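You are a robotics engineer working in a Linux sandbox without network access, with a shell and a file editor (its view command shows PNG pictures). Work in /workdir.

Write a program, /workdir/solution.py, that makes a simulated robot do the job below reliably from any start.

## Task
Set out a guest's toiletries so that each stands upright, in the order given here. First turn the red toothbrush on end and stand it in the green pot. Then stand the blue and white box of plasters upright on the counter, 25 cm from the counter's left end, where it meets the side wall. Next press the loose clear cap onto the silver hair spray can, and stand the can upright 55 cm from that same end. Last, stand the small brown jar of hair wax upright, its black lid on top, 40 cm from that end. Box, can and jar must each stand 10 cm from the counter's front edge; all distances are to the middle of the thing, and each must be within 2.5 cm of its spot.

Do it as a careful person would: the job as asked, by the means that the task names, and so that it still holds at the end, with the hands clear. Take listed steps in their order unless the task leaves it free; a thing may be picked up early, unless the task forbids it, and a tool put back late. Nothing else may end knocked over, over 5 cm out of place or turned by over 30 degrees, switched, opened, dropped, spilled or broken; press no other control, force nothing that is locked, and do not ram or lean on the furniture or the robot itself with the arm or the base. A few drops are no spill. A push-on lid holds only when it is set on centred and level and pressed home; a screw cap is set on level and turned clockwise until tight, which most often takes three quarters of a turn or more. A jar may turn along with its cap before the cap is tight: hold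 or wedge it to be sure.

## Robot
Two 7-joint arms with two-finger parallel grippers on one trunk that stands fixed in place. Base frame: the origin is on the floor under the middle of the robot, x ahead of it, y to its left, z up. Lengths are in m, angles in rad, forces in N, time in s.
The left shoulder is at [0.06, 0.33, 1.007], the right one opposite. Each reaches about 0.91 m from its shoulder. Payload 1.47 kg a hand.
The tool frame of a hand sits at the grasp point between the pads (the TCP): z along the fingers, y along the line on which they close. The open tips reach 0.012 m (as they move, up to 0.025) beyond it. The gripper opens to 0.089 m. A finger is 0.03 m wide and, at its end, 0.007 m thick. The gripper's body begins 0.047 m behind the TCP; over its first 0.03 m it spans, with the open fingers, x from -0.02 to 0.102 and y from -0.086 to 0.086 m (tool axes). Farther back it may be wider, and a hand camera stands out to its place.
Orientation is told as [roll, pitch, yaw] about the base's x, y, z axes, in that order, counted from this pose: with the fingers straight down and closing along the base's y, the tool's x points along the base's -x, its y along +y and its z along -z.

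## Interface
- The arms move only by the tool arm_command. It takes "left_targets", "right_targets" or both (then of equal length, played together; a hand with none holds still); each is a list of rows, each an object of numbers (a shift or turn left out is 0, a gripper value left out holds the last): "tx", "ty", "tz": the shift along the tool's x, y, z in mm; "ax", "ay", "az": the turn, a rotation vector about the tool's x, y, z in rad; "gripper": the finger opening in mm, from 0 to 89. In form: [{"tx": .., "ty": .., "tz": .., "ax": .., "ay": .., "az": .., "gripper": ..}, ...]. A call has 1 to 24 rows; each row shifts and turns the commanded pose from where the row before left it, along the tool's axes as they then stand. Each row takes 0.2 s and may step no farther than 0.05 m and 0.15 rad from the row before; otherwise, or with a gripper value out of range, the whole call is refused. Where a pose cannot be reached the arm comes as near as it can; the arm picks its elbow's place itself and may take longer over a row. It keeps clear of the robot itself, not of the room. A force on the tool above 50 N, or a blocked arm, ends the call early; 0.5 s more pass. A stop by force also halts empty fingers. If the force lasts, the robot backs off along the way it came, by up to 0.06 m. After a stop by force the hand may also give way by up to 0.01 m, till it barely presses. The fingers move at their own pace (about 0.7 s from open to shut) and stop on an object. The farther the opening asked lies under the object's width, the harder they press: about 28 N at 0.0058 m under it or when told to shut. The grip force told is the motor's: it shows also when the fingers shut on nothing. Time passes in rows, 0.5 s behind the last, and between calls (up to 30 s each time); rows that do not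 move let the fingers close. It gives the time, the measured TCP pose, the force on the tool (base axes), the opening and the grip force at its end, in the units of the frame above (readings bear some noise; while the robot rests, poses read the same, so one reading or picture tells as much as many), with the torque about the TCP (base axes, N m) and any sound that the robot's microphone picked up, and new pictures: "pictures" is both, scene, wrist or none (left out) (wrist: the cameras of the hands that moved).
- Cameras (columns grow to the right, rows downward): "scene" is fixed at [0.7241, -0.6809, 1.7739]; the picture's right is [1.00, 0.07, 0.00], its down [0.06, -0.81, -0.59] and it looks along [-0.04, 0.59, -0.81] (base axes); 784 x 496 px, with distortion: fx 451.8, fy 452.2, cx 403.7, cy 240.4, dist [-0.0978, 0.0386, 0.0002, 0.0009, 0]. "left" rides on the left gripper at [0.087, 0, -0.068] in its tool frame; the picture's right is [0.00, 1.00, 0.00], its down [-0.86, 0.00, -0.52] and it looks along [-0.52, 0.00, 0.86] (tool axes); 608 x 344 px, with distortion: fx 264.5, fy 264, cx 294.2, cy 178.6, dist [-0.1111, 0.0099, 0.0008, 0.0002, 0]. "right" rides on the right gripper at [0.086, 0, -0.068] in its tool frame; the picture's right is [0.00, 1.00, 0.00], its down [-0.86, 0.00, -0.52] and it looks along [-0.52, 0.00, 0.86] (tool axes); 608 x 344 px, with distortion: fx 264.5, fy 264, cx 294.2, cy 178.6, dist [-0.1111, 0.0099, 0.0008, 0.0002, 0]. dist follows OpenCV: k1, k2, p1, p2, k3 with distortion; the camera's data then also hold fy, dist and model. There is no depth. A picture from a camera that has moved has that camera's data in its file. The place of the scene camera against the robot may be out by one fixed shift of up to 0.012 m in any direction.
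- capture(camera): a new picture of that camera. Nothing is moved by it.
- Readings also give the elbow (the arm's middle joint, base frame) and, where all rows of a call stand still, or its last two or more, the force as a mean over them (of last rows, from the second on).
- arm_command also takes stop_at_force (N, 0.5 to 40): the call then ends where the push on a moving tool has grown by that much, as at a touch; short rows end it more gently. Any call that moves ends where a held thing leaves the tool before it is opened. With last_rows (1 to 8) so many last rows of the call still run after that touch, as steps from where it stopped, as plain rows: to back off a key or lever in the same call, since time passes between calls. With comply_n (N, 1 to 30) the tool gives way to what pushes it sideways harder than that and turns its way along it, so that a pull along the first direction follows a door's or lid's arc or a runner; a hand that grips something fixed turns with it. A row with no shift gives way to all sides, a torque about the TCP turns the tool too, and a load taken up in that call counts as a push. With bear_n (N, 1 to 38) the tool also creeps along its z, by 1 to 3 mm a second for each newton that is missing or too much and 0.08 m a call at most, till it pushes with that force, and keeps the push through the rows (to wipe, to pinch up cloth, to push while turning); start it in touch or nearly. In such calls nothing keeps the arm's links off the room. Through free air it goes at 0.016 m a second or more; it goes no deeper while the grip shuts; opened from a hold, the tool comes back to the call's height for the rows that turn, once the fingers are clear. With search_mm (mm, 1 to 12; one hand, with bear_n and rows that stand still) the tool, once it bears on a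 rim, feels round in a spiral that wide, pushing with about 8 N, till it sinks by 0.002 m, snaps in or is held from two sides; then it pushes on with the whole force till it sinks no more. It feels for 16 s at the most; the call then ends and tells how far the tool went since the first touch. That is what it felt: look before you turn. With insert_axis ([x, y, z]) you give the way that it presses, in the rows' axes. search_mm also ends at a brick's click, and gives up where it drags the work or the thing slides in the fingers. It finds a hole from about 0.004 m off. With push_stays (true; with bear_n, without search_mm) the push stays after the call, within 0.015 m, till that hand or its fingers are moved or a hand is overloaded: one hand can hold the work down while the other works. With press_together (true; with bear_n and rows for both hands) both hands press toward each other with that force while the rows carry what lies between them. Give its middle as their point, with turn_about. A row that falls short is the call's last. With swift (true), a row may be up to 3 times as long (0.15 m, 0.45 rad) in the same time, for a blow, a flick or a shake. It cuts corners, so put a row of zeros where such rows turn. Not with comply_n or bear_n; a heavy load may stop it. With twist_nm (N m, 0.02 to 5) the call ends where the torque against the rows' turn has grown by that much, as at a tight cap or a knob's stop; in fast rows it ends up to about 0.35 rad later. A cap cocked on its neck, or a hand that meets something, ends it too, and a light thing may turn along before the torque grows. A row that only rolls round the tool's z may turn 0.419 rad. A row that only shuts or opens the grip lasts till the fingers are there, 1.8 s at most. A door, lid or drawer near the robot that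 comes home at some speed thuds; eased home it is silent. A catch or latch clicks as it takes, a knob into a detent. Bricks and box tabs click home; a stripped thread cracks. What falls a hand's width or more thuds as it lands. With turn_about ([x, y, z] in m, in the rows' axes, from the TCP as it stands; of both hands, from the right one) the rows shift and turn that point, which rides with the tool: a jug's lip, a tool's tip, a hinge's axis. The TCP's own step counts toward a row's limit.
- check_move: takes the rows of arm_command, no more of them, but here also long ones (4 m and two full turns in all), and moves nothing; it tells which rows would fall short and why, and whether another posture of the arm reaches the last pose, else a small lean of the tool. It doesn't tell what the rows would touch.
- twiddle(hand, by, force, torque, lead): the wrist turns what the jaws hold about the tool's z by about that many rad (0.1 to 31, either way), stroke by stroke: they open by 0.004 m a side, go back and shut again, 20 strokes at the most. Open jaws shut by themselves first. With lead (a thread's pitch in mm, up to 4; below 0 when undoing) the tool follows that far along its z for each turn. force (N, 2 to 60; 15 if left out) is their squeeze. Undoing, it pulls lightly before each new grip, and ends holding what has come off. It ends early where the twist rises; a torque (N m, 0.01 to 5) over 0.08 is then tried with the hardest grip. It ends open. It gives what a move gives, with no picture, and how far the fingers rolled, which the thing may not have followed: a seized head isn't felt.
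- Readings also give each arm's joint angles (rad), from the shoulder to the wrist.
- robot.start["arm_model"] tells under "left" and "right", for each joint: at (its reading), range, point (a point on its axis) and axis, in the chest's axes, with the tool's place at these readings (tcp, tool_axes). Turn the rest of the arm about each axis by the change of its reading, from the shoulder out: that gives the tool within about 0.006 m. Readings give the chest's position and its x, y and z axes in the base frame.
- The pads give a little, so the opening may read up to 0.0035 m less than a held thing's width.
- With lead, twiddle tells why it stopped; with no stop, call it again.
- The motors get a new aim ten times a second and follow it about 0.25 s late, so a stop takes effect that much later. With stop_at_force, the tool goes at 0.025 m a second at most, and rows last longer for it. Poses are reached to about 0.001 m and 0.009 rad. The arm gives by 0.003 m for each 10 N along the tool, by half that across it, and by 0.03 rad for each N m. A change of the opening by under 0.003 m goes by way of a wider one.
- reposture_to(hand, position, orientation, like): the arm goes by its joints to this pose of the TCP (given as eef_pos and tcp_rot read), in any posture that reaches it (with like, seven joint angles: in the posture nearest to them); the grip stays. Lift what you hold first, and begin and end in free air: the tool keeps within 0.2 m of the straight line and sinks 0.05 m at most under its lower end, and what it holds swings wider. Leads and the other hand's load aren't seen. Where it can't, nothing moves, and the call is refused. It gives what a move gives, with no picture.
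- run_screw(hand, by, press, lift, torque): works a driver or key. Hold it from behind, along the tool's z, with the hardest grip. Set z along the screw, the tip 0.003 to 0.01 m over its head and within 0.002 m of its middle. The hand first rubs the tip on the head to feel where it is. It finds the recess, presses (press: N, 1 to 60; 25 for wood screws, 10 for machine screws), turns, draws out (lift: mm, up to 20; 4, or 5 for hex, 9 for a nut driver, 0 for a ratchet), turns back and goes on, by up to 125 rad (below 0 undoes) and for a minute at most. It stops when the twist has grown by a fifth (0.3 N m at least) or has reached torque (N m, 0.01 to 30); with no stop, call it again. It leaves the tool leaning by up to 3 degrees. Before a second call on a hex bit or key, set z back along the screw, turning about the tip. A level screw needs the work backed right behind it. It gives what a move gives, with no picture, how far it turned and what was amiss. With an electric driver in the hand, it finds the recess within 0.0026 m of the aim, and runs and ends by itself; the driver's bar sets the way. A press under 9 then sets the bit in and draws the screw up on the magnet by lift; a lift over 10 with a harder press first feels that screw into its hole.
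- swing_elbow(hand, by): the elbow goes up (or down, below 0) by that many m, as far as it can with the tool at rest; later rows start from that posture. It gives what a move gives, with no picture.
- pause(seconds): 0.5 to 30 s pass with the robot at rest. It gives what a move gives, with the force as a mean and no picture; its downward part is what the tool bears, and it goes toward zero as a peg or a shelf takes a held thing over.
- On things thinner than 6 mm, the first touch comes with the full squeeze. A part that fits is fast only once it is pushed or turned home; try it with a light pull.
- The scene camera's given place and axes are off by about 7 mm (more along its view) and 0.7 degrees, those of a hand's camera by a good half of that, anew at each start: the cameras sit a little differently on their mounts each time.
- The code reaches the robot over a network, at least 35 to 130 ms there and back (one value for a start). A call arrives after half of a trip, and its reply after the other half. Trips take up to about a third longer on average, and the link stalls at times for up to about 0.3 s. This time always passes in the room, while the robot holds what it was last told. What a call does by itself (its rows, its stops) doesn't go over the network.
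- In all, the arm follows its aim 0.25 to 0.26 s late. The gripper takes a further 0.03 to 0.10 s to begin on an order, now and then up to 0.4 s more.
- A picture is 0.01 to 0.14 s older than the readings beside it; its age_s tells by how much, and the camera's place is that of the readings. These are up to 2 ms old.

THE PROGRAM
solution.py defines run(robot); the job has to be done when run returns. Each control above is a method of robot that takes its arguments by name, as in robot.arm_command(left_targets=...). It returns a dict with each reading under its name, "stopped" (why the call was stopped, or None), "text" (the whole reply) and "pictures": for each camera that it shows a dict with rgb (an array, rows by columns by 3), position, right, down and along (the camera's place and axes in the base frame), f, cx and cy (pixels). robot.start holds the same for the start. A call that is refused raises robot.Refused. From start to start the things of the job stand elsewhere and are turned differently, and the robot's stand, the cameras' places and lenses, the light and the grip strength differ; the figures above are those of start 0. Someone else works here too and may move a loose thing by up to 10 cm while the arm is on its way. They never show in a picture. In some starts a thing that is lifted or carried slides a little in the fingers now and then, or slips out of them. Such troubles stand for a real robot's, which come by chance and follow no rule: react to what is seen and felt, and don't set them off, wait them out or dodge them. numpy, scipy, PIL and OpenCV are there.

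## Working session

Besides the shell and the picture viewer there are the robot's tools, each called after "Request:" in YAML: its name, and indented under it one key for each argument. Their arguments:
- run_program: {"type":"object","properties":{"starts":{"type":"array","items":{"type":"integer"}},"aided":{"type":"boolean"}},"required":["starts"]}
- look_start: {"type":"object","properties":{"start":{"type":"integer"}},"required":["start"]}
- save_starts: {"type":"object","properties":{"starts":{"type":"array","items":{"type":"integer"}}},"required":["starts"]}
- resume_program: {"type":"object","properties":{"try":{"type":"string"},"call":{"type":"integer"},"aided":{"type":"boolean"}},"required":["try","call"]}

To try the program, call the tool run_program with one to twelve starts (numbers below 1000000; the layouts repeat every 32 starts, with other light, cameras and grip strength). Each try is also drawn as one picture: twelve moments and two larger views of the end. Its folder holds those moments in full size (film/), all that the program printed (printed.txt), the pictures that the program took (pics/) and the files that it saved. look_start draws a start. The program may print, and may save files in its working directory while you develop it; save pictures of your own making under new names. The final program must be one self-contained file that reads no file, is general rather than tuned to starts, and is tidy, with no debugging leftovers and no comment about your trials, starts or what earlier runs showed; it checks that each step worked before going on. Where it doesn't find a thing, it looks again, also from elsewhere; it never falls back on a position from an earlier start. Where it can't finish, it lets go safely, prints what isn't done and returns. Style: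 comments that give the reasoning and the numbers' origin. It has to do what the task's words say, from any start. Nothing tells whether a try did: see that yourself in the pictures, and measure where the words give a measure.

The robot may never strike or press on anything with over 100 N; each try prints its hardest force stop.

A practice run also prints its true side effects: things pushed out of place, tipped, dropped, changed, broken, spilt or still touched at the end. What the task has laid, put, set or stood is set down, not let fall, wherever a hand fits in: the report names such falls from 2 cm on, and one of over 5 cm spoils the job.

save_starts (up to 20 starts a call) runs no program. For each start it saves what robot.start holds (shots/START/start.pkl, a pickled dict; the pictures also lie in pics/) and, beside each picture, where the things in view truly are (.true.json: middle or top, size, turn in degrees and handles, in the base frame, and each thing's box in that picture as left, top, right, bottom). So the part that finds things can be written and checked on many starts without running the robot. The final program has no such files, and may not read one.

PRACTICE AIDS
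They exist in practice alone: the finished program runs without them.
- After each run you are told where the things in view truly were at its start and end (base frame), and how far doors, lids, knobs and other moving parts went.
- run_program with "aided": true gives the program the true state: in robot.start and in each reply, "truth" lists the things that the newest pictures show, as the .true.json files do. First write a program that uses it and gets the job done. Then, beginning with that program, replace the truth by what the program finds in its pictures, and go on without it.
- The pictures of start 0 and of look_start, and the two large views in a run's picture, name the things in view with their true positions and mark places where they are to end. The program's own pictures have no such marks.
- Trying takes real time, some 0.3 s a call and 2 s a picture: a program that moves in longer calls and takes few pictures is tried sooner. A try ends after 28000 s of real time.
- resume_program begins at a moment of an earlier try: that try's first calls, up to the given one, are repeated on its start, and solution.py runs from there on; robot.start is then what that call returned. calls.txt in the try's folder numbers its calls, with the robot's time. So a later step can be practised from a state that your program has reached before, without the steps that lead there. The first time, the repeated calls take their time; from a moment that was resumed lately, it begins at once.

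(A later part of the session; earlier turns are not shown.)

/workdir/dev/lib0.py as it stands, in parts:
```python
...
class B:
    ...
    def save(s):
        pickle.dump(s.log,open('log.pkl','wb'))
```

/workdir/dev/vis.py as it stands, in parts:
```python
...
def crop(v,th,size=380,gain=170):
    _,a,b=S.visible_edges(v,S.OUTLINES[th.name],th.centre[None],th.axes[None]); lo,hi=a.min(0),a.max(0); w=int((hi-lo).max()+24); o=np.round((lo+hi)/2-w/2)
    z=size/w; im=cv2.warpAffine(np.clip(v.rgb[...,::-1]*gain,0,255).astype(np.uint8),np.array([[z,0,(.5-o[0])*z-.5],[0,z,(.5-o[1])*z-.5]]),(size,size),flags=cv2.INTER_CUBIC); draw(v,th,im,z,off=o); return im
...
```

View /workdir/runs/066_start3079/film.png

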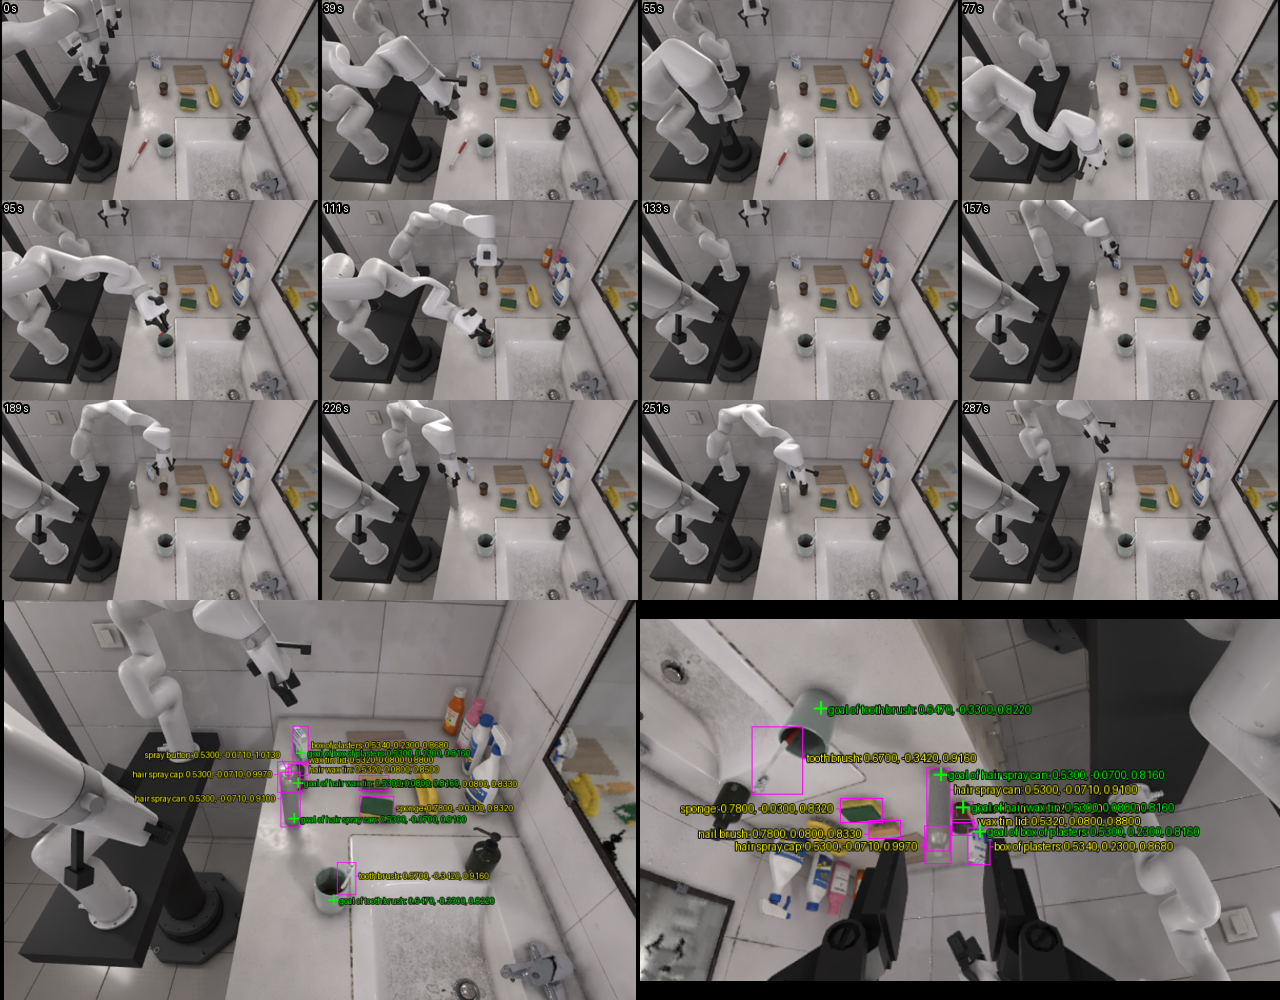

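Request:
run_program:
  starts: [3080,3081,3082,3083,3084,3085,3086,3087,3088,3089,3090,3091]

```text
start 3080: the program ran to its end; ended at 268 s after 136 calls; force stops 0; side effects: none; picture: runs/067_start3080/film.png
truly, at the start (base frame, m): toothbrush middle [0.448, -0.154, 0.824], turned 25.0 degrees; toothbrush pot top [0.543, -0.419, 0.822], turned 127.0 degrees; box of plasters middle [0.542, 0.31, 0.868], turned -40.0 degrees; short counter top [0.765, 0.17, 0.816], turned -90.0 degrees; hair spray can middle [0.41, 0.073, 0.91], turned 25.0 degrees; hair wax tin middle [0.58, 0.08, 0.85], turned -90.0 degrees; spray button middle [0.41, 0.073, 1.013], slid to -0.0 (shut 0.0, open 0.003); wax tin lid middle [0.58, 0.08, 0.88], turned -90.0 degrees; hair spray cap middle [0.58, 0.18, 0.846], turned -90.0 degrees
truly, at the end (base frame, m): toothbrush middle [0.538, -0.444, 0.917], turned -98.0 degrees; toothbrush pot top [0.543, -0.419, 0.822], turned 127.0 degrees; box of plasters middle [0.483, 0.234, 0.868], turned -90.0 degrees; short counter top [0.765, 0.17, 0.816], turned -90.0 degrees; hair spray can middle [0.483, -0.065, 0.91], turned 40.0 degrees; hair wax tin middle [0.484, 0.085, 0.85], turned -75.0 degrees; spray button middle [0.483, -0.065, 1.013], slid to -0.0 (shut 0.0, open 0.003); hair spray cap middle [0.483, -0.065, 0.997], turned 33.0 degrees; wax tin lid middle [0.484, 0.085, 0.88], turned -75.0 degrees; toothbrush pot middle [0.543, -0.419, 0.866], turned 127.0 degrees; nail brush middle [0.73, 0.08, 0.833], turned -5.0 degrees; sponge middle [0.73, -0.03, 0.832]
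truly, parts that move: spray button slides from 0 (shut) to 3 (open) mm: -0 at the start, -0 to -0 on the way, -0 at the end; top towel drawer slides from 0 (shut) to 400 (open) mm: 0 at the start, 0 to 0 on the way, 0 at the end; left cupboard door turns from 0 (shut) to 95 (open) degrees: 0 at the start, 0 to 0 on the way, 0 at the end; soap pump slides from 0 (shut) to 15 (open) mm: -0 at the start, -0 to -0 on the way, -0 at the end; second towel drawer slides from 0 (shut) to 400 (open) mm: 0 at the start, 0 to 0 on the way, 0 at the end
Starting anew, as the box has moved.
Done: the toothbrush stands in the pot, and box, capped can and jar stand on their spots.

start 3081: the program ran to its end; ended at 279 s after 133 calls; force stops 0; side effects: brush pot was pushed out of place; picture: runs/067_start3081/film.png
truly, at the start (base frame, m): toothbrush middle [0.498, -0.327, 0.824], turned -74.0 degrees; toothbrush pot top [0.613, -0.361, 0.822], turned -141.0 degrees; box of plasters middle [0.482, 0.391, 0.868], turned -40.0 degrees; short counter top [0.815, 0.17, 0.816], turned -90.0 degrees; hair spray can middle [0.606, -0.11, 0.91], turned -179.0 degrees; hair wax tin middle [0.63, 0.08, 0.85], turned -90.0 degrees; spray button middle [0.606, -0.11, 1.013], slid to -0.0 (shut 0.0, open 0.003); wax tin lid middle [0.63, 0.08, 0.88], turned -90.0 degrees; hair spray cap middle [0.63, 0.18, 0.846], turned -90.0 degrees
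truly, at the end (base frame, m): toothbrush middle [0.64, -0.39, 0.905], turned -75.0 degrees; toothbrush pot top [0.636, -0.373, 0.822], turned -102.0 degrees; box of plasters middle [0.53, 0.235, 0.868], turned -90.0 degrees; short counter top [0.815, 0.17, 0.816], turned -90.0 degrees; hair spray can middle [0.531, -0.067, 0.91], turned -149.0 degrees; hair wax tin middle [0.53, 0.083, 0.85], turned -75.0 degrees; spray button middle [0.531, -0.067, 1.013], slid to -0.0 (shut 0.0, open 0.003); hair spray cap middle [0.531, -0.067, 0.997], turned -171.0 degrees; wax tin lid middle [0.53, 0.083, 0.88], turned -75.0 degrees; nail brush middle [0.78, 0.08, 0.833], turned -5.0 degrees; sponge middle [0.78, -0.03, 0.832]; toothbrush pot middle [0.636, -0.373, 0.866], turned -102.0 degrees
truly, parts that move: spray button slides from 0 (shut) to 3 (open) mm: -0 at the start, -0 to -0 on the way, -0 at the end; left cupboard door turns from 0 (shut) to 95 (open) degrees: 0 at the start, 0 to 0 on the way, 0 at the end; soap pump slides from 0 (shut) to 15 (open) mm: -0 at the start, -0 to -0 on the way, -0 at the end; top towel drawer slides from 0 (shut) to 400 (open) mm: 0 at the start, 0 to 0 on the way, 0 at the end; second towel drawer slides from 0 (shut) to 400 (open) mm: 0 at the start, 0 to 0 on the way, 0 at the end
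Done: the toothbrush stands in the pot, and box, capped can and jar stand on their spots.

start 3082: the program ran to its end; ended at 272 s after 128 calls; force stops 0; side effects: none; picture: runs/067_start3082/film.png
truly, at the start (base frame, m): toothbrush middle [0.421, -0.072, 0.824], turned 91.0 degrees; toothbrush pot top [0.556, -0.305, 0.822], turned -171.0 degrees; box of plasters middle [0.454, 0.41, 0.868], turned -40.0 degrees; short counter top [0.765, 0.27, 0.816], turned -90.0 degrees; hair spray can middle [0.621, -0.022, 0.91], turned 98.0 degrees; hair wax tin middle [0.58, 0.18, 0.85], turned -90.0 degrees; spray button middle [0.621, -0.022, 1.013], slid to -0.0 (shut 0.0, open 0.003); wax tin lid middle [0.58, 0.18, 0.88], turned -90.0 degrees; hair spray cap middle [0.58, 0.28, 0.846], turned -90.0 degrees
truly, at the end (base frame, m): toothbrush middle [0.557, -0.279, 0.916], turned 91.0 degrees; toothbrush pot top [0.556, -0.305, 0.822], turned -171.0 degrees; box of plasters middle [0.48, 0.337, 0.868], turned -90.0 degrees; short counter top [0.765, 0.27, 0.816], turned -90.0 degrees; hair spray can middle [0.483, 0.035, 0.91], turned 129.0 degrees; hair wax tin middle [0.48, 0.185, 0.85], turned -90.0 degrees; spray button middle [0.483, 0.035, 1.013], slid to -0.0 (shut 0.0, open 0.003); hair spray cap middle [0.483, 0.035, 0.997], turned 151.0 degrees; wax tin lid middle [0.48, 0.185, 0.88], turned -90.0 degrees; nail brush middle [0.73, 0.18, 0.833], turned -5.0 degrees; toothbrush pot middle [0.556, -0.305, 0.866], turned -171.0 degrees; sponge middle [0.73, 0.07, 0.832]
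truly, parts that move: spray button slides from 0 (shut) to 3 (open) mm: -0 at the start, -0 to -0 on the way, -0 at the end; top towel drawer slides from 0 (shut) to 400 (open) mm: 0 at the start, 0 to 0 on the way, 0 at the end; left cupboard door turns from 0 (shut) to 95 (open) degrees: 0 at the start, 0 to 0 on the way, 0 at the end; second towel drawer slides from 0 (shut) to 400 (open) mm: 0 at the start, 0 to 0 on the way, 0 at the end; soap pump slides from 0 (shut) to 15 (open) mm: -0 at the start, -0 to -0 on the way, -0 at the end
Done: the toothbrush stands in the pot, and box, capped can and jar stand on their spots.

start 3083: the program ran to its end; ended at 229 s after 121 calls; force stops 0; side effects: none; picture: runs/067_start3083/film.png
truly, at the start (base frame, m): toothbrush middle [0.583, -0.316, 0.824], turned 121.0 degrees; toothbrush pot top [0.54, -0.142, 0.822], turned 129.0 degrees; box of plasters middle [0.481, 0.218, 0.868], turned -40.0 degrees; short counter top [0.765, 0.27, 0.816], turned -90.0 degrees; hair spray can middle [0.49, 0.115, 0.91], turned 143.0 degrees; hair wax tin middle [0.58, 0.18, 0.85], turned -90.0 degrees; spray button middle [0.49, 0.115, 1.013], slid to -0.0 (shut 0.0, open 0.003); toothbrush pot middle [0.54, -0.142, 0.866], turned 129.0 degrees; wax tin lid middle [0.58, 0.18, 0.88], turned -90.0 degrees; hair spray cap middle [0.58, 0.28, 0.846], turned -90.0 degrees
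truly, at the end (base frame, m): toothbrush middle [0.531, -0.118, 0.916], turned 105.0 degrees; toothbrush pot top [0.54, -0.142, 0.822], turned 129.0 degrees; box of plasters middle [0.481, 0.33, 0.868], turned -90.0 degrees; short counter top [0.765, 0.27, 0.816], turned -90.0 degrees; hair spray can middle [0.479, 0.029, 0.91], turned 143.0 degrees; hair wax tin middle [0.481, 0.177, 0.85], turned -60.0 degrees; spray button middle [0.479, 0.029, 1.013], slid to -0.0 (shut 0.0, open 0.003); hair spray cap middle [0.479, 0.029, 0.997], turned -118.0 degrees; wax tin lid middle [0.481, 0.177, 0.88], turned -60.0 degrees; nail brush middle [0.73, 0.18, 0.833], turned -5.0 degrees; sponge middle [0.73, 0.07, 0.832]; toothbrush pot middle [0.54, -0.142, 0.866], turned 129.0 degrees
truly, parts that move: spray button slides from 0 (shut) to 3 (open) mm: -0 at the start, -0 to -0 on the way, -0 at the end; drain stopper slides from 0 (shut) to 11 (open) mm: -0 at the start, -0 to -0 on the way, -0 at the end; soap pump slides from 0 (shut) to 15 (open) mm: -0 at the start, -0 to -0 on the way, -0 at the end; left cupboard door turns from 0 (shut) to 95 (open) degrees: 0 at the start, 0 to 0 on the way, 0 at the end; top towel drawer slides from 0 (shut) to 400 (open) mm: 0 at the start, 0 to 0 on the way, 0 at the end; second towel drawer slides from 0 (shut) to 400 (open) mm: 0 at the start, 0 to 0 on the way, 0 at the end
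Done: the toothbrush stands in the pot, and box, capped can and jar stand on their spots.

start 3084: the program ran to its end; ended at 244 s after 130 calls; force stops 0; side effects: none; picture: runs/067_start3084/film.png
truly, at the start (base frame, m): toothbrush middle [0.498, -0.113, 0.824], turned 94.0 degrees; toothbrush pot top [0.636, -0.237, 0.822], turned -62.0 degrees; box of plasters middle [0.651, 0.391, 0.868], turned -40.0 degrees; short counter top [0.815, 0.27, 0.816], turned -90.0 degrees; hair spray can middle [0.54, 0.025, 0.91], turned 93.0 degrees; hair wax tin middle [0.63, 0.18, 0.85], turned -90.0 degrees; spray button middle [0.54, 0.025, 1.013], slid to -0.0 (shut 0.0, open 0.003); wax tin lid middle [0.63, 0.18, 0.88], turned -90.0 degrees; hair spray cap middle [0.63, 0.28, 0.846], turned -90.0 degrees
truly, at the end (base frame, m): toothbrush middle [0.658, -0.224, 0.916], turned 39.0 degrees; toothbrush pot top [0.636, -0.237, 0.822], turned -62.0 degrees; box of plasters middle [0.531, 0.336, 0.868], turned -90.0 degrees; short counter top [0.815, 0.27, 0.816], turned -90.0 degrees; hair spray can middle [0.529, 0.034, 0.91], turned 108.0 degrees; hair wax tin middle [0.531, 0.183, 0.85], turned -75.0 degrees; spray button middle [0.529, 0.034, 1.013], slid to -0.0 (shut 0.0, open 0.003); hair spray cap middle [0.529, 0.034, 0.997], turned -164.0 degrees; wax tin lid middle [0.531, 0.183, 0.88], turned -75.0 degrees; nail brush middle [0.78, 0.18, 0.833], turned -5.0 degrees; sponge middle [0.78, 0.07, 0.832]
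truly, parts that move: spray button slides from 0 (shut) to 3 (open) mm: -0 at the start, -0 to -0 on the way, -0 at the end; left cupboard door turns from 0 (shut) to 95 (open) degrees: 0 at the start, 0 to 0 on the way, 0 at the end; top towel drawer slides from 0 (shut) to 400 (open) mm: 0 at the start, 0 to 0 on the way, 0 at the end; soap pump slides from 0 (shut) to 15 (open) mm: -0 at the start, -0 to -0 on the way, -0 at the end; drain stopper slides from 0 (shut) to 11 (open) mm: -0 at the start, -0 to -0 on the way, -0 at the end; second towel drawer slides from 0 (shut) to 400 (open) mm: 0 at the start, 0 to 0 on the way, 0 at the end
Done: the toothbrush stands in the pot, and box, capped can and jar stand on their spots.

start 3085: the program ran to its end; ended at 249 s after 128 calls; force stops 0; side effects: none; picture: runs/067_start3085/film.png
truly, at the start (base frame, m): toothbrush middle [0.438, -0.424, 0.824], turned 96.0 degrees; toothbrush pot top [0.607, -0.209, 0.822], turned -28.0 degrees; box of plasters middle [0.565, 0.319, 0.868], turned -40.0 degrees; short counter top [0.765, 0.22, 0.816], turned -90.0 degrees; hair spray can middle [0.446, 0.07, 0.91], turned -54.0 degrees; hair wax tin middle [0.58, 0.13, 0.85], turned -90.0 degrees; spray button middle [0.446, 0.07, 1.013], slid to -0.0 (shut 0.0, open 0.003); wax tin lid middle [0.58, 0.13, 0.88], turned -90.0 degrees; hair spray cap middle [0.58, 0.23, 0.846], turned -90.0 degrees; toothbrush pot middle [0.607, -0.209, 0.866], turned -28.0 degrees
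truly, at the end (base frame, m): toothbrush middle [0.607, -0.183, 0.916], turned 92.0 degrees; toothbrush pot top [0.607, -0.209, 0.822], turned -28.0 degrees; box of plasters middle [0.48, 0.272, 0.868], turned -90.0 degrees; short counter top [0.765, 0.22, 0.816], turned -90.0 degrees; hair spray can middle [0.478, -0.027, 0.91], turned -54.0 degrees; hair wax tin middle [0.48, 0.124, 0.85], turned -90.0 degrees; spray button middle [0.478, -0.027, 1.013], slid to -0.0 (shut 0.0, open 0.003); hair spray cap middle [0.478, -0.027, 0.997], turned -179.0 degrees; wax tin lid middle [0.48, 0.124, 0.88], turned -90.0 degrees; nail brush middle [0.73, 0.13, 0.833], turned -5.0 degrees; sponge middle [0.73, 0.02, 0.832]
truly, parts that move: spray button slides from 0 (shut) to 3 (open) mm: -0 at the start, -0 to -0 on the way, -0 at the end; left cupboard door turns from 0 (shut) to 95 (open) degrees: 0 at the start, 0 to 0 on the way, 0 at the end; soap pump slides from 0 (shut) to 15 (open) mm: -0 at the start, -0 to -0 on the way, -0 at the end; top towel drawer slides from 0 (shut) to 400 (open) mm: 0 at the start, 0 to 0 on the way, 0 at the end; second towel drawer slides from 0 (shut) to 400 (open) mm: 0 at the start, 0 to 0 on the way, 0 at the end
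Done: the toothbrush stands in the pot, and box, capped can and jar stand on their spots.

start 3086: the program ran to its end; ended at 244 s after 129 calls; force stops 0; side effects: none; picture: runs/067_start3086/film.png
truly, at the start (base frame, m): toothbrush middle [0.378, -0.376, 0.824], turned -52.0 degrees; toothbrush pot top [0.517, -0.213, 0.822], turned -175.0 degrees; box of plasters middle [0.356, 0.326, 0.868], turned -40.0 degrees; short counter top [0.715, 0.22, 0.816], turned -90.0 degrees; hair spray can middle [0.386, -0.037, 0.91], turned 55.0 degrees; hair wax tin middle [0.53, 0.13, 0.85], turned -90.0 degrees; spray button middle [0.386, -0.037, 1.013], slid to -0.0 (shut 0.0, open 0.003); toothbrush pot middle [0.517, -0.213, 0.866], turned -175.0 degrees; wax tin lid middle [0.53, 0.13, 0.88], turned -90.0 degrees; hair spray cap middle [0.53, 0.23, 0.846], turned -90.0 degrees
truly, at the end (base frame, m): toothbrush middle [0.504, -0.191, 0.916], turned 119.0 degrees; toothbrush pot top [0.517, -0.213, 0.822], turned -175.0 degrees; box of plasters middle [0.433, 0.284, 0.868], turned -90.0 degrees; short counter top [0.715, 0.22, 0.816], turned -90.0 degrees; hair spray can middle [0.43, -0.018, 0.91], turned 56.0 degrees; hair wax tin middle [0.434, 0.133, 0.85], turned -90.0 degrees; spray button middle [0.43, -0.018, 1.013], slid to -0.0 (shut 0.0, open 0.003); hair spray cap middle [0.43, -0.018, 0.997], turned -178.0 degrees; wax tin lid middle [0.434, 0.133, 0.88], turned -90.0 degrees; nail brush middle [0.68, 0.13, 0.833], turned -5.0 degrees; sponge middle [0.68, 0.02, 0.832]; toothbrush pot middle [0.517, -0.213, 0.866], turned -175.0 degrees
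truly, parts that move: spray button slides from 0 (shut) to 3 (open) mm: -0 at the start, -0 to -0 on the way, -0 at the end; left cupboard door turns from 0 (shut) to 95 (open) degrees: 0 at the start, 0 to 0 on the way, 0 at the end; soap pump slides from 0 (shut) to 15 (open) mm: -0 at the start, -0 to -0 on the way, -0 at the end; spray bottle trigger turns from 0 (shut) to 20 (open) degrees: -0 at the start, -0 to -0 on the way, -0 at the end; top towel drawer slides from 0 (shut) to 400 (open) mm: 0 at the start, 0 to 0 on the way, 0 at the end; second towel drawer slides from 0 (shut) to 400 (open) mm: 0 at the start, 0 to 0 on the way, 0 at the end
Done: the toothbrush stands in the pot, and box, capped can and jar stand on their spots.

start 3087: the program ran to its end; ended at 252 s after 126 calls; force stops 0; side effects: none; picture: runs/067_start3087/film.png
truly, at the start (base frame, m): toothbrush middle [0.552, -0.143, 0.824], turned -152.0 degrees; toothbrush pot top [0.516, -0.31, 0.822], turned -89.0 degrees; box of plasters middle [0.45, 0.177, 0.868], turned -40.0 degrees; short counter top [0.765, 0.22, 0.816], turned -90.0 degrees; hair spray can middle [0.497, 0.071, 0.91], turned -19.0 degrees; hair wax tin middle [0.58, 0.13, 0.85], turned -90.0 degrees; spray button middle [0.497, 0.071, 1.013], slid to -0.0 (shut 0.0, open 0.003); wax tin lid middle [0.58, 0.13, 0.88], turned -90.0 degrees; hair spray cap middle [0.58, 0.23, 0.846], turned -90.0 degrees
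truly, at the end (base frame, m): toothbrush middle [0.504, -0.287, 0.916], turned 116.0 degrees; toothbrush pot top [0.516, -0.31, 0.822], turned -89.0 degrees; box of plasters middle [0.477, 0.286, 0.868], turned -90.0 degrees; short counter top [0.765, 0.22, 0.816], turned -90.0 degrees; hair spray can middle [0.481, -0.017, 0.91], turned 40.0 degrees; hair wax tin middle [0.48, 0.134, 0.85], turned -75.0 degrees; spray button middle [0.481, -0.017, 1.013], slid to -0.0 (shut 0.0, open 0.003); hair spray cap middle [0.481, -0.017, 0.997], turned -120.0 degrees; wax tin lid middle [0.48, 0.134, 0.88], turned -75.0 degrees; toothbrush pot middle [0.516, -0.31, 0.866], turned -89.0 degrees; nail brush middle [0.73, 0.13, 0.833], turned -5.0 degrees; sponge middle [0.73, 0.02, 0.832]
truly, parts that move: spray button slides from 0 (shut) to 3 (open) mm: -0 at the start, -0 to -0 on the way, -0 at the end; left cupboard door turns from 0 (shut) to 95 (open) degrees: 0 at the start, 0 to 0 on the way, 0 at the end; top towel drawer slides from 0 (shut) to 400 (open) mm: 0 at the start, 0 to 0 on the way, 0 at the end; soap pump slides from 0 (shut) to 15 (open) mm: -0 at the start, -0 to -0 on the way, -0 at the end; second towel drawer slides from 0 (shut) to 400 (open) mm: 0 at the start, 0 to 0 on the way, 0 at the end
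Done: the toothbrush stands in the pot, and box, capped can and jar stand on their spots.

start 3088: the program ran to its end; ended at 257 s after 130 calls; force stops 0; side effects: none; picture: runs/067_start3088/film.png
truly, at the start (base frame, m): toothbrush middle [0.443, -0.217, 0.824], turned -6.0 degrees; toothbrush pot top [0.52, -0.324, 0.822], turned 155.0 degrees; box of plasters middle [0.492, 0.426, 0.868], turned -40.0 degrees; short counter top [0.715, 0.22, 0.816], turned -90.0 degrees; hair spray can middle [0.41, -0.013, 0.91], turned -156.0 degrees; hair wax tin middle [0.53, 0.13, 0.85], turned -90.0 degrees; spray button middle [0.41, -0.013, 1.013], slid to -0.0 (shut 0.0, open 0.003); wax tin lid middle [0.53, 0.13, 0.88], turned -90.0 degrees; hair spray cap middle [0.53, 0.23, 0.846], turned -90.0 degrees; toothbrush pot middle [0.52, -0.324, 0.866], turned 155.0 degrees
truly, at the end (base frame, m): toothbrush middle [0.533, -0.301, 0.917], turned 61.0 degrees; toothbrush pot top [0.52, -0.324, 0.822], turned 155.0 degrees; box of plasters middle [0.428, 0.294, 0.868], turned -90.0 degrees; short counter top [0.715, 0.22, 0.816], turned -90.0 degrees; hair spray can middle [0.428, -0.015, 0.91], turned -156.0 degrees; hair wax tin middle [0.428, 0.132, 0.85], turned -90.0 degrees; spray button middle [0.428, -0.015, 1.013], slid to -0.0 (shut 0.0, open 0.003); hair spray cap middle [0.428, -0.015, 0.997], turned -178.0 degrees; wax tin lid middle [0.428, 0.132, 0.88], turned -90.0 degrees; toothbrush pot middle [0.52, -0.324, 0.866], turned 155.0 degrees; nail brush middle [0.68, 0.13, 0.833], turned -5.0 degrees; sponge middle [0.68, 0.02, 0.832]
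truly, parts that move: spray button slides from 0 (shut) to 3 (open) mm: -0 at the start, -0 to -0 on the way, -0 at the end; left cupboard door turns from 0 (shut) to 95 (open) degrees: 0 at the start, 0 to 0 on the way, 0 at the end; soap pump slides from 0 (shut) to 15 (open) mm: -0 at the start, -0 to -0 on the way, -0 at the end; top towel drawer slides from 0 (shut) to 400 (open) mm: 0 at the start, 0 to 0 on the way, 0 at the end; second towel drawer slides from 0 (shut) to 400 (open) mm: 0 at the start, 0 to 0 on the way, 0 at the end
Done: the toothbrush stands in the pot, and box, capped can and jar stand on their spots.

start 3089: the program ran to its end; ended at 245 s after 125 calls; force stops 0; side effects: none; picture: runs/067_start3089/film.png
truly, at the start (base frame, m): toothbrush middle [0.47, -0.318, 0.824], turned -175.0 degrees; toothbrush pot top [0.553, -0.206, 0.822], turned 160.0 degrees; box of plasters middle [0.498, 0.451, 0.868], turned -40.0 degrees; short counter top [0.765, 0.22, 0.816], turned -90.0 degrees; hair spray can middle [0.632, 0.013, 0.91], turned 93.0 degrees; hair wax tin middle [0.58, 0.13, 0.85], turned -90.0 degrees; wax tin lid middle [0.58, 0.13, 0.88], turned -90.0 degrees; spray button middle [0.632, 0.013, 1.013], slid to -0.0 (shut 0.0, open 0.003); hair spray cap middle [0.58, 0.23, 0.846], turned -90.0 degrees
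truly, at the end (base frame, m): toothbrush middle [0.553, -0.18, 0.916], turned 90.0 degrees; toothbrush pot top [0.553, -0.206, 0.822], turned 160.0 degrees; box of plasters middle [0.48, 0.284, 0.868], turned -90.0 degrees; short counter top [0.765, 0.22, 0.816], turned -90.0 degrees; hair spray can middle [0.479, -0.017, 0.91], turned 154.0 degrees; hair wax tin middle [0.48, 0.132, 0.85], turned -90.0 degrees; spray button middle [0.479, -0.017, 1.013], slid to -0.0 (shut 0.0, open 0.003); hair spray cap middle [0.479, -0.017, 0.997], turned -135.0 degrees; wax tin lid middle [0.48, 0.132, 0.88], turned -90.0 degrees; nail brush middle [0.73, 0.13, 0.833], turned -5.0 degrees; sponge middle [0.73, 0.02, 0.832]
truly, parts that move: spray button slides from 0 (shut) to 3 (open) mm: -0 at the start, -0 to -0 on the way, -0 at the end; left cupboard door turns from 0 (shut) to 95 (open) degrees: 0 at the start, 0 to 0 on the way, 0 at the end; soap pump slides from 0 (shut) to 15 (open) mm: -0 at the start, -0 to -0 on the way, -0 at the end; top towel drawer slides from 0 (shut) to 400 (open) mm: 0 at the start, 0 to 0 on the way, 0 at the end; second towel drawer slides from 0 (shut) to 400 (open) mm: 0 at the start, 0 to 0 on the way, 0 at the end; spray bottle trigger turns from 0 (shut) to 20 (open) degrees: -0 at the start, -0 to -0 on the way, -0 at the end
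Done: the toothbrush stands in the pot, and box, capped can and jar stand on their spots.

start 3090: the program ran to its end; ended at 226 s after 124 calls; force stops 0; side effects: none; picture: runs/067_start3090/film.png
truly, at the start (base frame, m): toothbrush middle [0.573, -0.249, 0.824], turned -148.0 degrees; box of plasters middle [0.551, 0.391, 0.868], turned -40.0 degrees; short counter top [0.815, 0.27, 0.816], turned -90.0 degrees; hair spray can middle [0.452, 0.028, 0.91], turned -80.0 degrees; hair wax tin middle [0.63, 0.18, 0.85], turned -90.0 degrees; spray button middle [0.452, 0.028, 1.013], slid to -0.0 (shut 0.0, open 0.003); toothbrush pot middle [0.609, -0.096, 0.866], turned -145.0 degrees; wax tin lid middle [0.63, 0.18, 0.88], turned -90.0 degrees
truly, at the end (base frame, m): toothbrush middle [0.628, -0.078, 0.916], turned 47.0 degrees; toothbrush pot top [0.609, -0.096, 0.822], turned -145.0 degrees; box of plasters middle [0.53, 0.337, 0.868], turned -90.0 degrees; short counter top [0.815, 0.27, 0.816], turned -90.0 degrees; hair spray can middle [0.531, 0.033, 0.91], turned -80.0 degrees; hair wax tin middle [0.53, 0.182, 0.85], turned -105.0 degrees; spray button middle [0.531, 0.033, 1.013], slid to -0.0 (shut 0.0, open 0.003); hair spray cap middle [0.531, 0.033, 0.997], turned -115.0 degrees; wax tin lid middle [0.53, 0.182, 0.88], turned -105.0 degrees; nail brush middle [0.78, 0.18, 0.833], turned -5.0 degrees; toothbrush pot middle [0.609, -0.096, 0.866], turned -145.0 degrees; sponge middle [0.78, 0.07, 0.832]
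truly, parts that move: spray button slides from 0 (shut) to 3 (open) mm: -0 at the start, -0 to -0 on the way, -0 at the end; left cupboard door turns from 0 (shut) to 95 (open) degrees: 0 at the start, 0 to 0 on the way, 0 at the end; soap pump slides from 0 (shut) to 15 (open) mm: -0 at the start, -0 to -0 on the way, -0 at the end; top towel drawer slides from 0 (shut) to 400 (open) mm: 0 at the start, 0 to 0 on the way, 0 at the end; second towel drawer slides from 0 (shut) to 400 (open) mm: 0 at the start, 0 to 0 on the way, 0 at the end
Done: the toothbrush stands in the pot, and box, capped can and jar stand on their spots.

start 3091: the program ran to its end; ended at 271 s after 133 calls; force stops 0; side effects: none; picture: runs/067_start3091/film.png
truly, at the start (base frame, m): toothbrush middle [0.533, -0.362, 0.824], turned 119.0 degrees; toothbrush pot top [0.595, -0.191, 0.822], turned -157.0 degrees; box of plasters middle [0.54, 0.501, 0.868], turned -40.0 degrees; short counter top [0.765, 0.27, 0.816], turned -90.0 degrees; hair spray can middle [0.527, 0.082, 0.91], turned 70.0 degrees; hair wax tin middle [0.58, 0.18, 0.85], turned -90.0 degrees; spray button middle [0.527, 0.082, 1.013], slid to -0.0 (shut 0.0, open 0.003); wax tin lid middle [0.58, 0.18, 0.88], turned -90.0 degrees; hair spray cap middle [0.58, 0.28, 0.846], turned -90.0 degrees; toothbrush pot middle [0.595, -0.191, 0.866], turned -157.0 degrees
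truly, at the end (base frame, m): toothbrush middle [0.595, -0.165, 0.917], turned 90.0 degrees; toothbrush pot top [0.595, -0.191, 0.822], turned -157.0 degrees; box of plasters middle [0.479, 0.328, 0.868], turned -90.0 degrees; short counter top [0.765, 0.27, 0.816], turned -90.0 degrees; hair spray can middle [0.478, 0.032, 0.91], turned 70.0 degrees; hair wax tin middle [0.48, 0.181, 0.85], turned -90.0 degrees; spray button middle [0.478, 0.032, 1.013], slid to -0.0 (shut 0.0, open 0.003); hair spray cap middle [0.478, 0.032, 0.997], turned 16.0 degrees; wax tin lid middle [0.48, 0.181, 0.88], turned -90.0 degrees; nail brush middle [0.73, 0.18, 0.833], turned -5.0 degrees; sponge middle [0.73, 0.07, 0.832]
truly, parts that move: spray button slides from 0 (shut) to 3 (open) mm: -0 at the start, -0 to -0 on the way, -0 at the end; left cupboard door turns from 0 (shut) to 95 (open) degrees: 0 at the start, 0 to 0 on the way, 0 at the end; drain stopper slides from 0 (shut) to 11 (open) mm: -0 at the start, -0 to -0 on the way, -0 at the end; soap pump slides from 0 (shut) to 15 (open) mm: -0 at the start, -0 to -0 on the way, -0 at the end; top towel drawer slides from 0 (shut) to 400 (open) mm: 0 at the start, 0 to 0 on the way, 0 at the end; second towel drawer slides from 0 (shut) to 400 (open) mm: 0 at the start, 0 to 0 on the way, 0 at the end
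Done: the toothbrush stands in the pot, and box, capped can and jar stand on their spots.
```

View /workdir/runs/067_start3081/film.png

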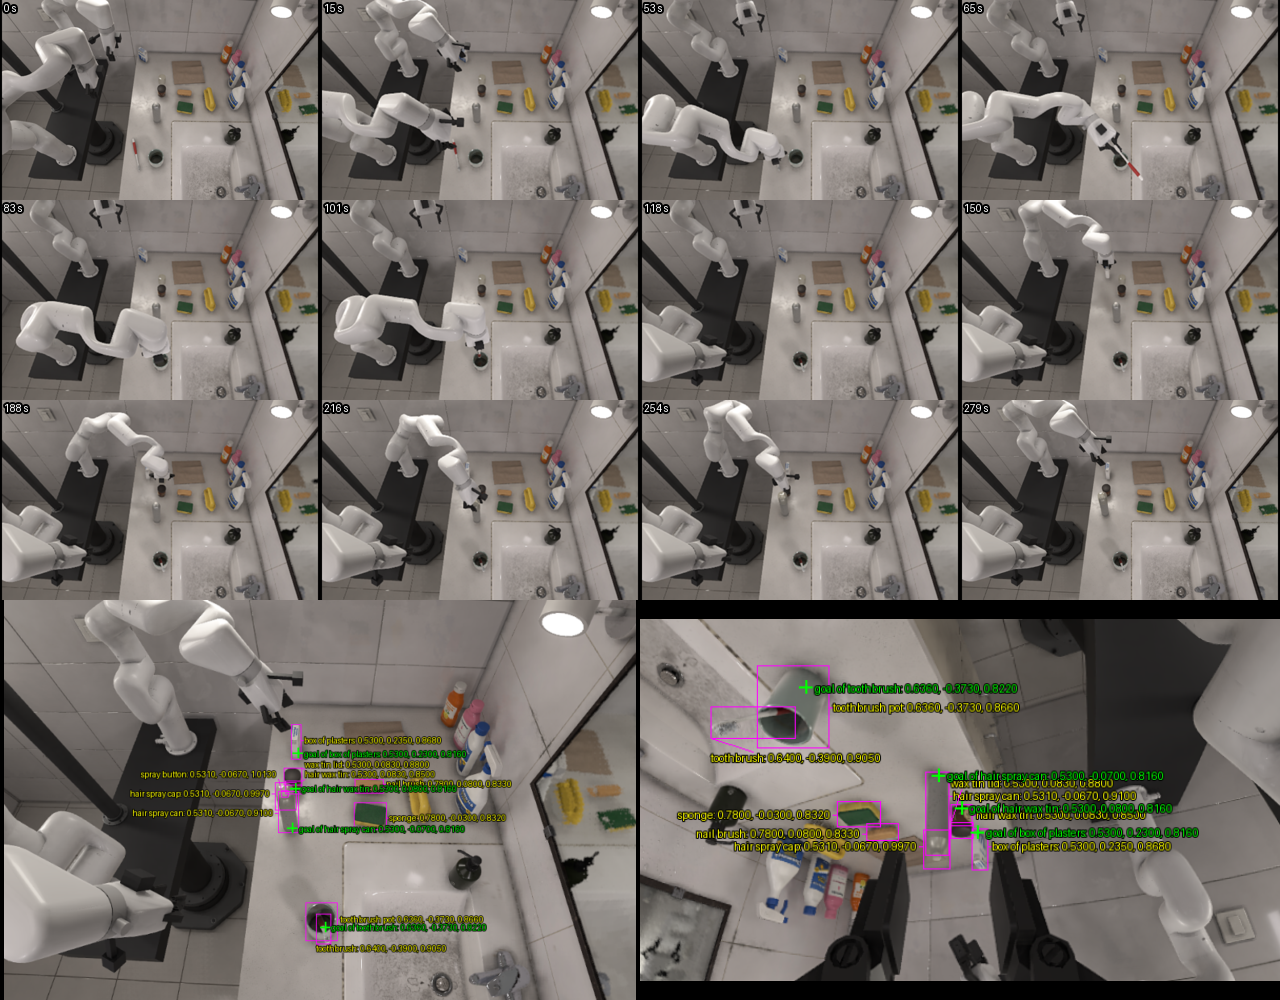

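```bash
cd /workdir/runs/067_start3081; ls . film; ls pics | head -100 | tr '\n' ' '; head -60 calls.txt | cut -c1-260; cat printed.txt
```

```text
.:
calls.txt
film
film.png
pics
printed.txt
solution.py

film:
00_0s.png
01_15s.png
02_53s.png
03_65s.png
04_83s.png
05_101s.png
06_118s.png
07_150s.png
08_188s.png
09_216s.png
10_254s.png
11_279s.png
000_left.json 000_left.png 000_right.json 000_right.png 000_scene.json 000_scene.png 005_right.json 005_right.png 009_left.json 009_left.png 011_left.json 011_left.png 017_right.json 017_right.png 018_left.json 018_left.png 020_right.json 020_right.png 021_left.json 021_left.png 025_right.json 025_right.png 036_right.json 036_right.png 037_left.json 037_left.png 040_left.json 040_left.png 045_right.json 045_right.png 046_left.json 046_left.png 051_right.json 051_right.png 052_left.json 052_left.png 058_left.json 058_left.png 063_right.json 063_right.png 069_left.json 069_left.png 070_right.json 070_right.png 072_left.json 072_left.png 073_right.json 073_right.png 077_left.json 077_left.png 084_left.json 084_left.png 085_right.json 085_right.png 089_left.json 089_left.png 090_right.json 090_right.png 094_left.json 094_left.png 095_right.json 095_right.png 097_left.json 097_left.png 098_right.json 098_right.png 102_left.json 102_left.png 110_left.json 110_left.png 111_right.json 111_right.png 120_left.json 120_left.png 121_right.json 121_right.png 126_left.json 126_left.png 127_right.json 127_right.png 130_left.json 130_left.png 131_right.json 131_right.png 133_left.json 133_left.png 134_right.json 134_right.png 138_left.json 138_left.png 144_left.json 144_left.png 145_right.json 145_right.png 150_left.json 150_left.png 151_right.json 151_right.png 154_right.json 154_right.png 1 7.0 s arm_command
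2 8.4 s arm_command
3 9.6 s reposture_to
4 9.7 s capture
5 15.4 s arm_command
6 16.8 s arm_command
7 17.0 s capture
8 19.6 s arm_command
9 19.7 s capture
10 37.6 s arm_command
11 40.8 s arm_command
12 44.9 s arm_command
13 45.0 s capture
14 45.3 s capture
15 47.9 s arm_command
16 48.0 s capture
17 48.3 s capture
18 49.6 s arm_command
19 52.6 s arm_command
20 52.7 s capture
21 54.0 s arm_command
22 55.5 s arm_command
23 56.3 s arm_command
24 57.5 s arm_command
25 60.0 s arm_command
26 65.4 s arm_command
27 66.6 s arm_command
28 67.4 s arm_command
29 67.5 s capture
30 67.8 s capture
31 72.2 s arm_command
32 72.3 s capture
33 76.1 s arm_command
34 83.1 s arm_command
35 84.5 s arm_command
36 84.6 s capture
37 85.0 s capture
38 89.5 s arm_command
39 91.7 s arm_command
40 93.3 s arm_command
41 93.4 s capture
42 93.7 s capture
43 95.9 s arm_command
44 101.3 s arm_command
45 103.9 s arm_command
46 104.0 s capture
47 105.4 s arm_command
48 107.2 s arm_command
49 111.7 s arm_command
50 111.8 s capture
51 117.9 s arm_command
52 131.3 s arm_command
53 133.9 s arm_command
54 134.0 s capture
55 134.3 s capture
56 136.5 s arm_command
57 136.6 s capture
58 136.8 s capture
59 138.1 s arm_command
60 141.6 s arm_command
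Done: the toothbrush stands in the pot, and box, capped can and jar stand on their spots.
```

```bash
cd /workdir/runs/067_start3081; python - <<'E'
from PIL import Image
fs=['film/00_0s.png','film/02_53s.png','film/03_65s.png','film/04_83s.png']
ims=[Image.open(f) for f in fs]; print(ims[0].size)
W,H=ims[0].size
out=Image.new('RGB',(1280,1000))
for i,im in enumerate(ims):
    c=im.crop((int(W*.3),int(H*.55),int(W*.62),int(H*.95))).resize((640,500),Image.LANCZOS); out.paste(c,(640*(i%2),500*(i//2)))
out.save('/workdir/dev/m1.png')
E
ls pics/*scene*.png; cat /workdir/dev/spy.py; cat /workdir/dev/lg.sh
```

```text
(640, 400)
pics/000_scene.png


# ======================= dev wrapper =======================
import time, pickle, os, sys, traceback
NAMES={'brush':'toothbrush','pot':'toothbrush pot','box':'box of plasters','can':'hair spray can','cap':'hair spray cap','jar':'hair wax tin'}
LOG=None; SPY=None
def log(*a):
    print(f'[{SPY.n:3d} {SPY.state["t"]:6.1f}]',*a,file=LOG,flush=True)
class Spy:
    def __init__(s,robot):
        s._r=robot; s.start=robot.start; s.Refused=robot.Refused; s.T={}; s.log=[]; s.state=dict(robot.start); s.note=''; s.n=0; s.job=None; s.events=[]
    def _take(s,rep):
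        s.state.update({k:v for k,v in rep.items() if k not in('pictures','truth','arm_model')})
        for t in rep.get('truth') or []:
            if 'centre' not in t and t['name']=='toothbrush pot': t=dict(t,centre=[t['top'][0],t['top'][1],0.866])
            o=s.T.get(t['name'])
            if o and 'centre' in t and t['name'] in NAMES.values() and np.linalg.norm(np.subtract(o['centre'],t['centre']))>0.004:
                d=[np.linalg.norm(np.subtract(s.state[h+'_eef_pos'],t['centre'])) for h in('left','right')]
                if min(d)>0.16: log(f"  !! {t['name']} moved {o['centre']} -> {t['centre']} tilt {t.get('tilt')} yaw {o.get('yaw')}->{t.get('yaw')} hands {np.round(d,2)}")
            s.T[t['name']]=t
        for c,p in (rep.get('pictures') or {}).items():
            if c=='scene': continue
            p=dict(p); p['png']=cv2.imencode('.png',p.pop('rgb'))[1]
            e=dict(cam=c,pic=p,state=dict(s.state),truth=dict(s.T),fresh=[t['name'] for t in rep.get('truth') or []],note=s.note,n=s.n)
            if s.job:
                w=s.job.world; pk=lambda t:t and (t.name,t.centre.copy(),t.axes.copy())
                e.update(things=[pk(t) for t in w.things.values()],held={h.side:pk(h.held) for h in w.hands},mounts={h.side:h.mount for h in w.hands},counter=w.counter and (w.counter.corner,w.counter.yaw),balls={h.side:h.balls() for h in w.hands})
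            s.log.append(e)
        if s.job and s.job.world.counter and 'short counter' in s.T:
            P,A,_=s.job.world.hands[0].arm.forward(np.array([s.state['left_joint angles']])); a=A[0,3,1]; cl=s.T['short counter']['top'][1]+.31-(P[0,3,1]+.11*a+.048*np.sqrt(1-a*a))
            if cl<.02 and s.n>4: log(f'  !! elbow {cl:.3f}',r2(s.state['left_joint angles']))
            b=A[0,5,1]; cl=s.T['short counter']['top'][1]+.31-(P[0,5,1]+max(.083*b,-.048*b)+.0375*np.sqrt(1-b*b))
            if cl<.015 and s.n>4: log(f'  !! wrist {cl:.3f}',r2(s.state['left_joint angles']))
        if 'leant' in rep['text']: log('  !! leant',[l for l in rep['text'].splitlines() if 'leant' in l])
        if rep.get('stopped') and 'as much as was asked' not in rep['stopped']: log('  !! stop:',rep['stopped'])
        for l in rep['text'].splitlines():
            if l.startswith('heard'): log('  ',l)
    def __getattr__(s,n):
        f=getattr(s._r,n)
        def g(**k):
            rep=f(**k); s.n+=1; s._take(rep); return rep
        return g
def mm(v): return np.round(np.asarray(v)*1000,1).tolist()
def r2(v): return np.round(np.asarray(v,float),2).tolist()
def err(th):
    t=SPY.T.get(NAMES.get('can' if th.name=='capped can' else th.name))
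    if not t: return ''
    return f"err {mm(th.centre-t['centre'])} tilt {t.get('tilt')} yaw {t.get('yaw')}"
def desc(th): return f"{th.name} {mm(th.centre)} up {r2(th.up)} x {r2(th.axes[:,0])} {err(th)}"
def wrap_fn(owner,name,after=None,before=None):
    f=owner[name] if isinstance(owner,dict) else getattr(owner,name)
    def g(*a,**k):
        if before: before(*a,**k)
        t0=time.process_time(); r=f(*a,**k)
        if after: after(r,time.process_time()-t0,*a,**k)
        return r
    if isinstance(owner,dict): owner[name]=g
    else: setattr(owner,name,g)
G=globals()
wrap_fn(G,'fit_on_counter',lambda r,t,v,th,pl,*a:log(f'      fit n={len(pl)} v={len(v)} d={np.linalg.norm(v[-1].position-r[0].centre):.2f} s={r[1]:.2f}',desc(r[0])))
wrap_fn(G,'fit_in_pot',lambda r,t,v,pot:log(f'      inpot s={r[1]:.2f}',desc(r[0])))
wrap_fn(G,'fit_in_hand',lambda r,t,v,held,tool:log(f'    inhand {held.name} shift {mm(r.centre-held.centre)} turn {np.arcsin(np.cross(held.up,r.up)[1]):.3f} | old {err(held.moved(*tool))} | new {err(r.moved(*tool))}'))
wrap_fn(G,'calibrated',lambda r,t,v:log('   calib',mm(r[0]),round(r[1],2)))
wrap_fn(G,'find_counter',lambda r,t,v:log('   counter',mm(r[0].corner),round(r[0].yaw,4),round(r[1],2),'true',SPY.T.get('short counter') and mm(np.add(SPY.T['short counter']['top'][:2],[-.385,.31]))))
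wrap_fn(World,'view',None,lambda w,h,*a:log('    view',h.side,len(SPY.log),r2(h.pose)))
wrap_fn(World,'find_missing',None,lambda w:w.missing and (log('!! find missing',w.missing),SPY.events.append('missing '+','.join(w.missing))))
wrap_fn(World,'travel',lambda r,t,w,h,*a:r or log('!! no travel',h.side))
wrap_fn(Job,'plan_pick',lambda r,t,j,h,n,g,w:log('plan_pick',h.side,n,r[0] and r2(r[0].pose),f'{t:.1f}s'))
wrap_fn(Job,'close_on',lambda r,t,j,h,*a:log('  holding',h.held.name,round(h.gap,4),err(h.held.moved(*h.measured()))))
wrap_fn(Job,'carry',lambda r,t,j,h,*a:log('  carried to',r2(r),round(h.gap,4),f'{t:.1f}s',h.held.name,err(h.held.moved(*h.measured()))))
wrap_fn(Job,'let_go',lambda r,t,j,h,*a:log('  let go',desc(r)))
wrap_fn(Hand,'feel',lambda r,t,h,p,f,*a:log('   feel',f,r,'short of aim',mm(h.measured()[0]-p[:3]),'F',h.read('force').tolist(),'gap',round(h.gap,4)))
_st=Hand.straighten
def _s(h):
    q,n,p=h.joints,SPY.n,h.pose; _st(h)
    if SPY.n>n: log('  straightened',h.side,r2(q),'->',r2(h.joints),mm(h.pose-p))
Hand.straighten=_s
wrap_fn(Hand,'load',lambda r,t,h,*a:log('   load',r))
wrap_fn(Job,'make_way',None,lambda j,n,g:(log('!! make way',n),SPY.events.append('make way '+n)))
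_ti=Trouble.__init__
def _t(self,m): log('!! TROUBLE',m); _ti(self,m)
Trouble.__init__=_t
_ji=Job.__init__
def _j(self,r): _ji(self,r); SPY.job=self
Job.__init__=_j
_run=run
def run(robot):
    global LOG,SPY
    LOG=open('log.txt','w'); SPY=Spy(robot); SPY._take(robot.start)
    try: _run(SPY)
    except Exception: traceback.print_exc(file=LOG); print(traceback.format_exc()[-600:])
    finally:
        if SPY.events: print(SPY.events)
        if SPY.job and SPY.job.world.counter:
            for t in SPY.job.things.values(): log('END',desc(t))
        pickle.dump(SPY.log,open('log.pkl','wb')); LOG.close()
#!/bin/bash
# lg.sh run from to : log without routine fits
awk -v a=${2:-0} -v b=${3:-9999} '{n=substr($0,2,3)+0; if(n>=a && n<=b) print}' /workdir/runs/$1/log.txt | grep -v "${4:-fit n=1 v=1\|  view }" | sed 's/up \[0.0, 0.0, 1.0\] x \[1.0, 0.0, 0.0\] //; s/ \+/ /g' | cut -c1-210
```

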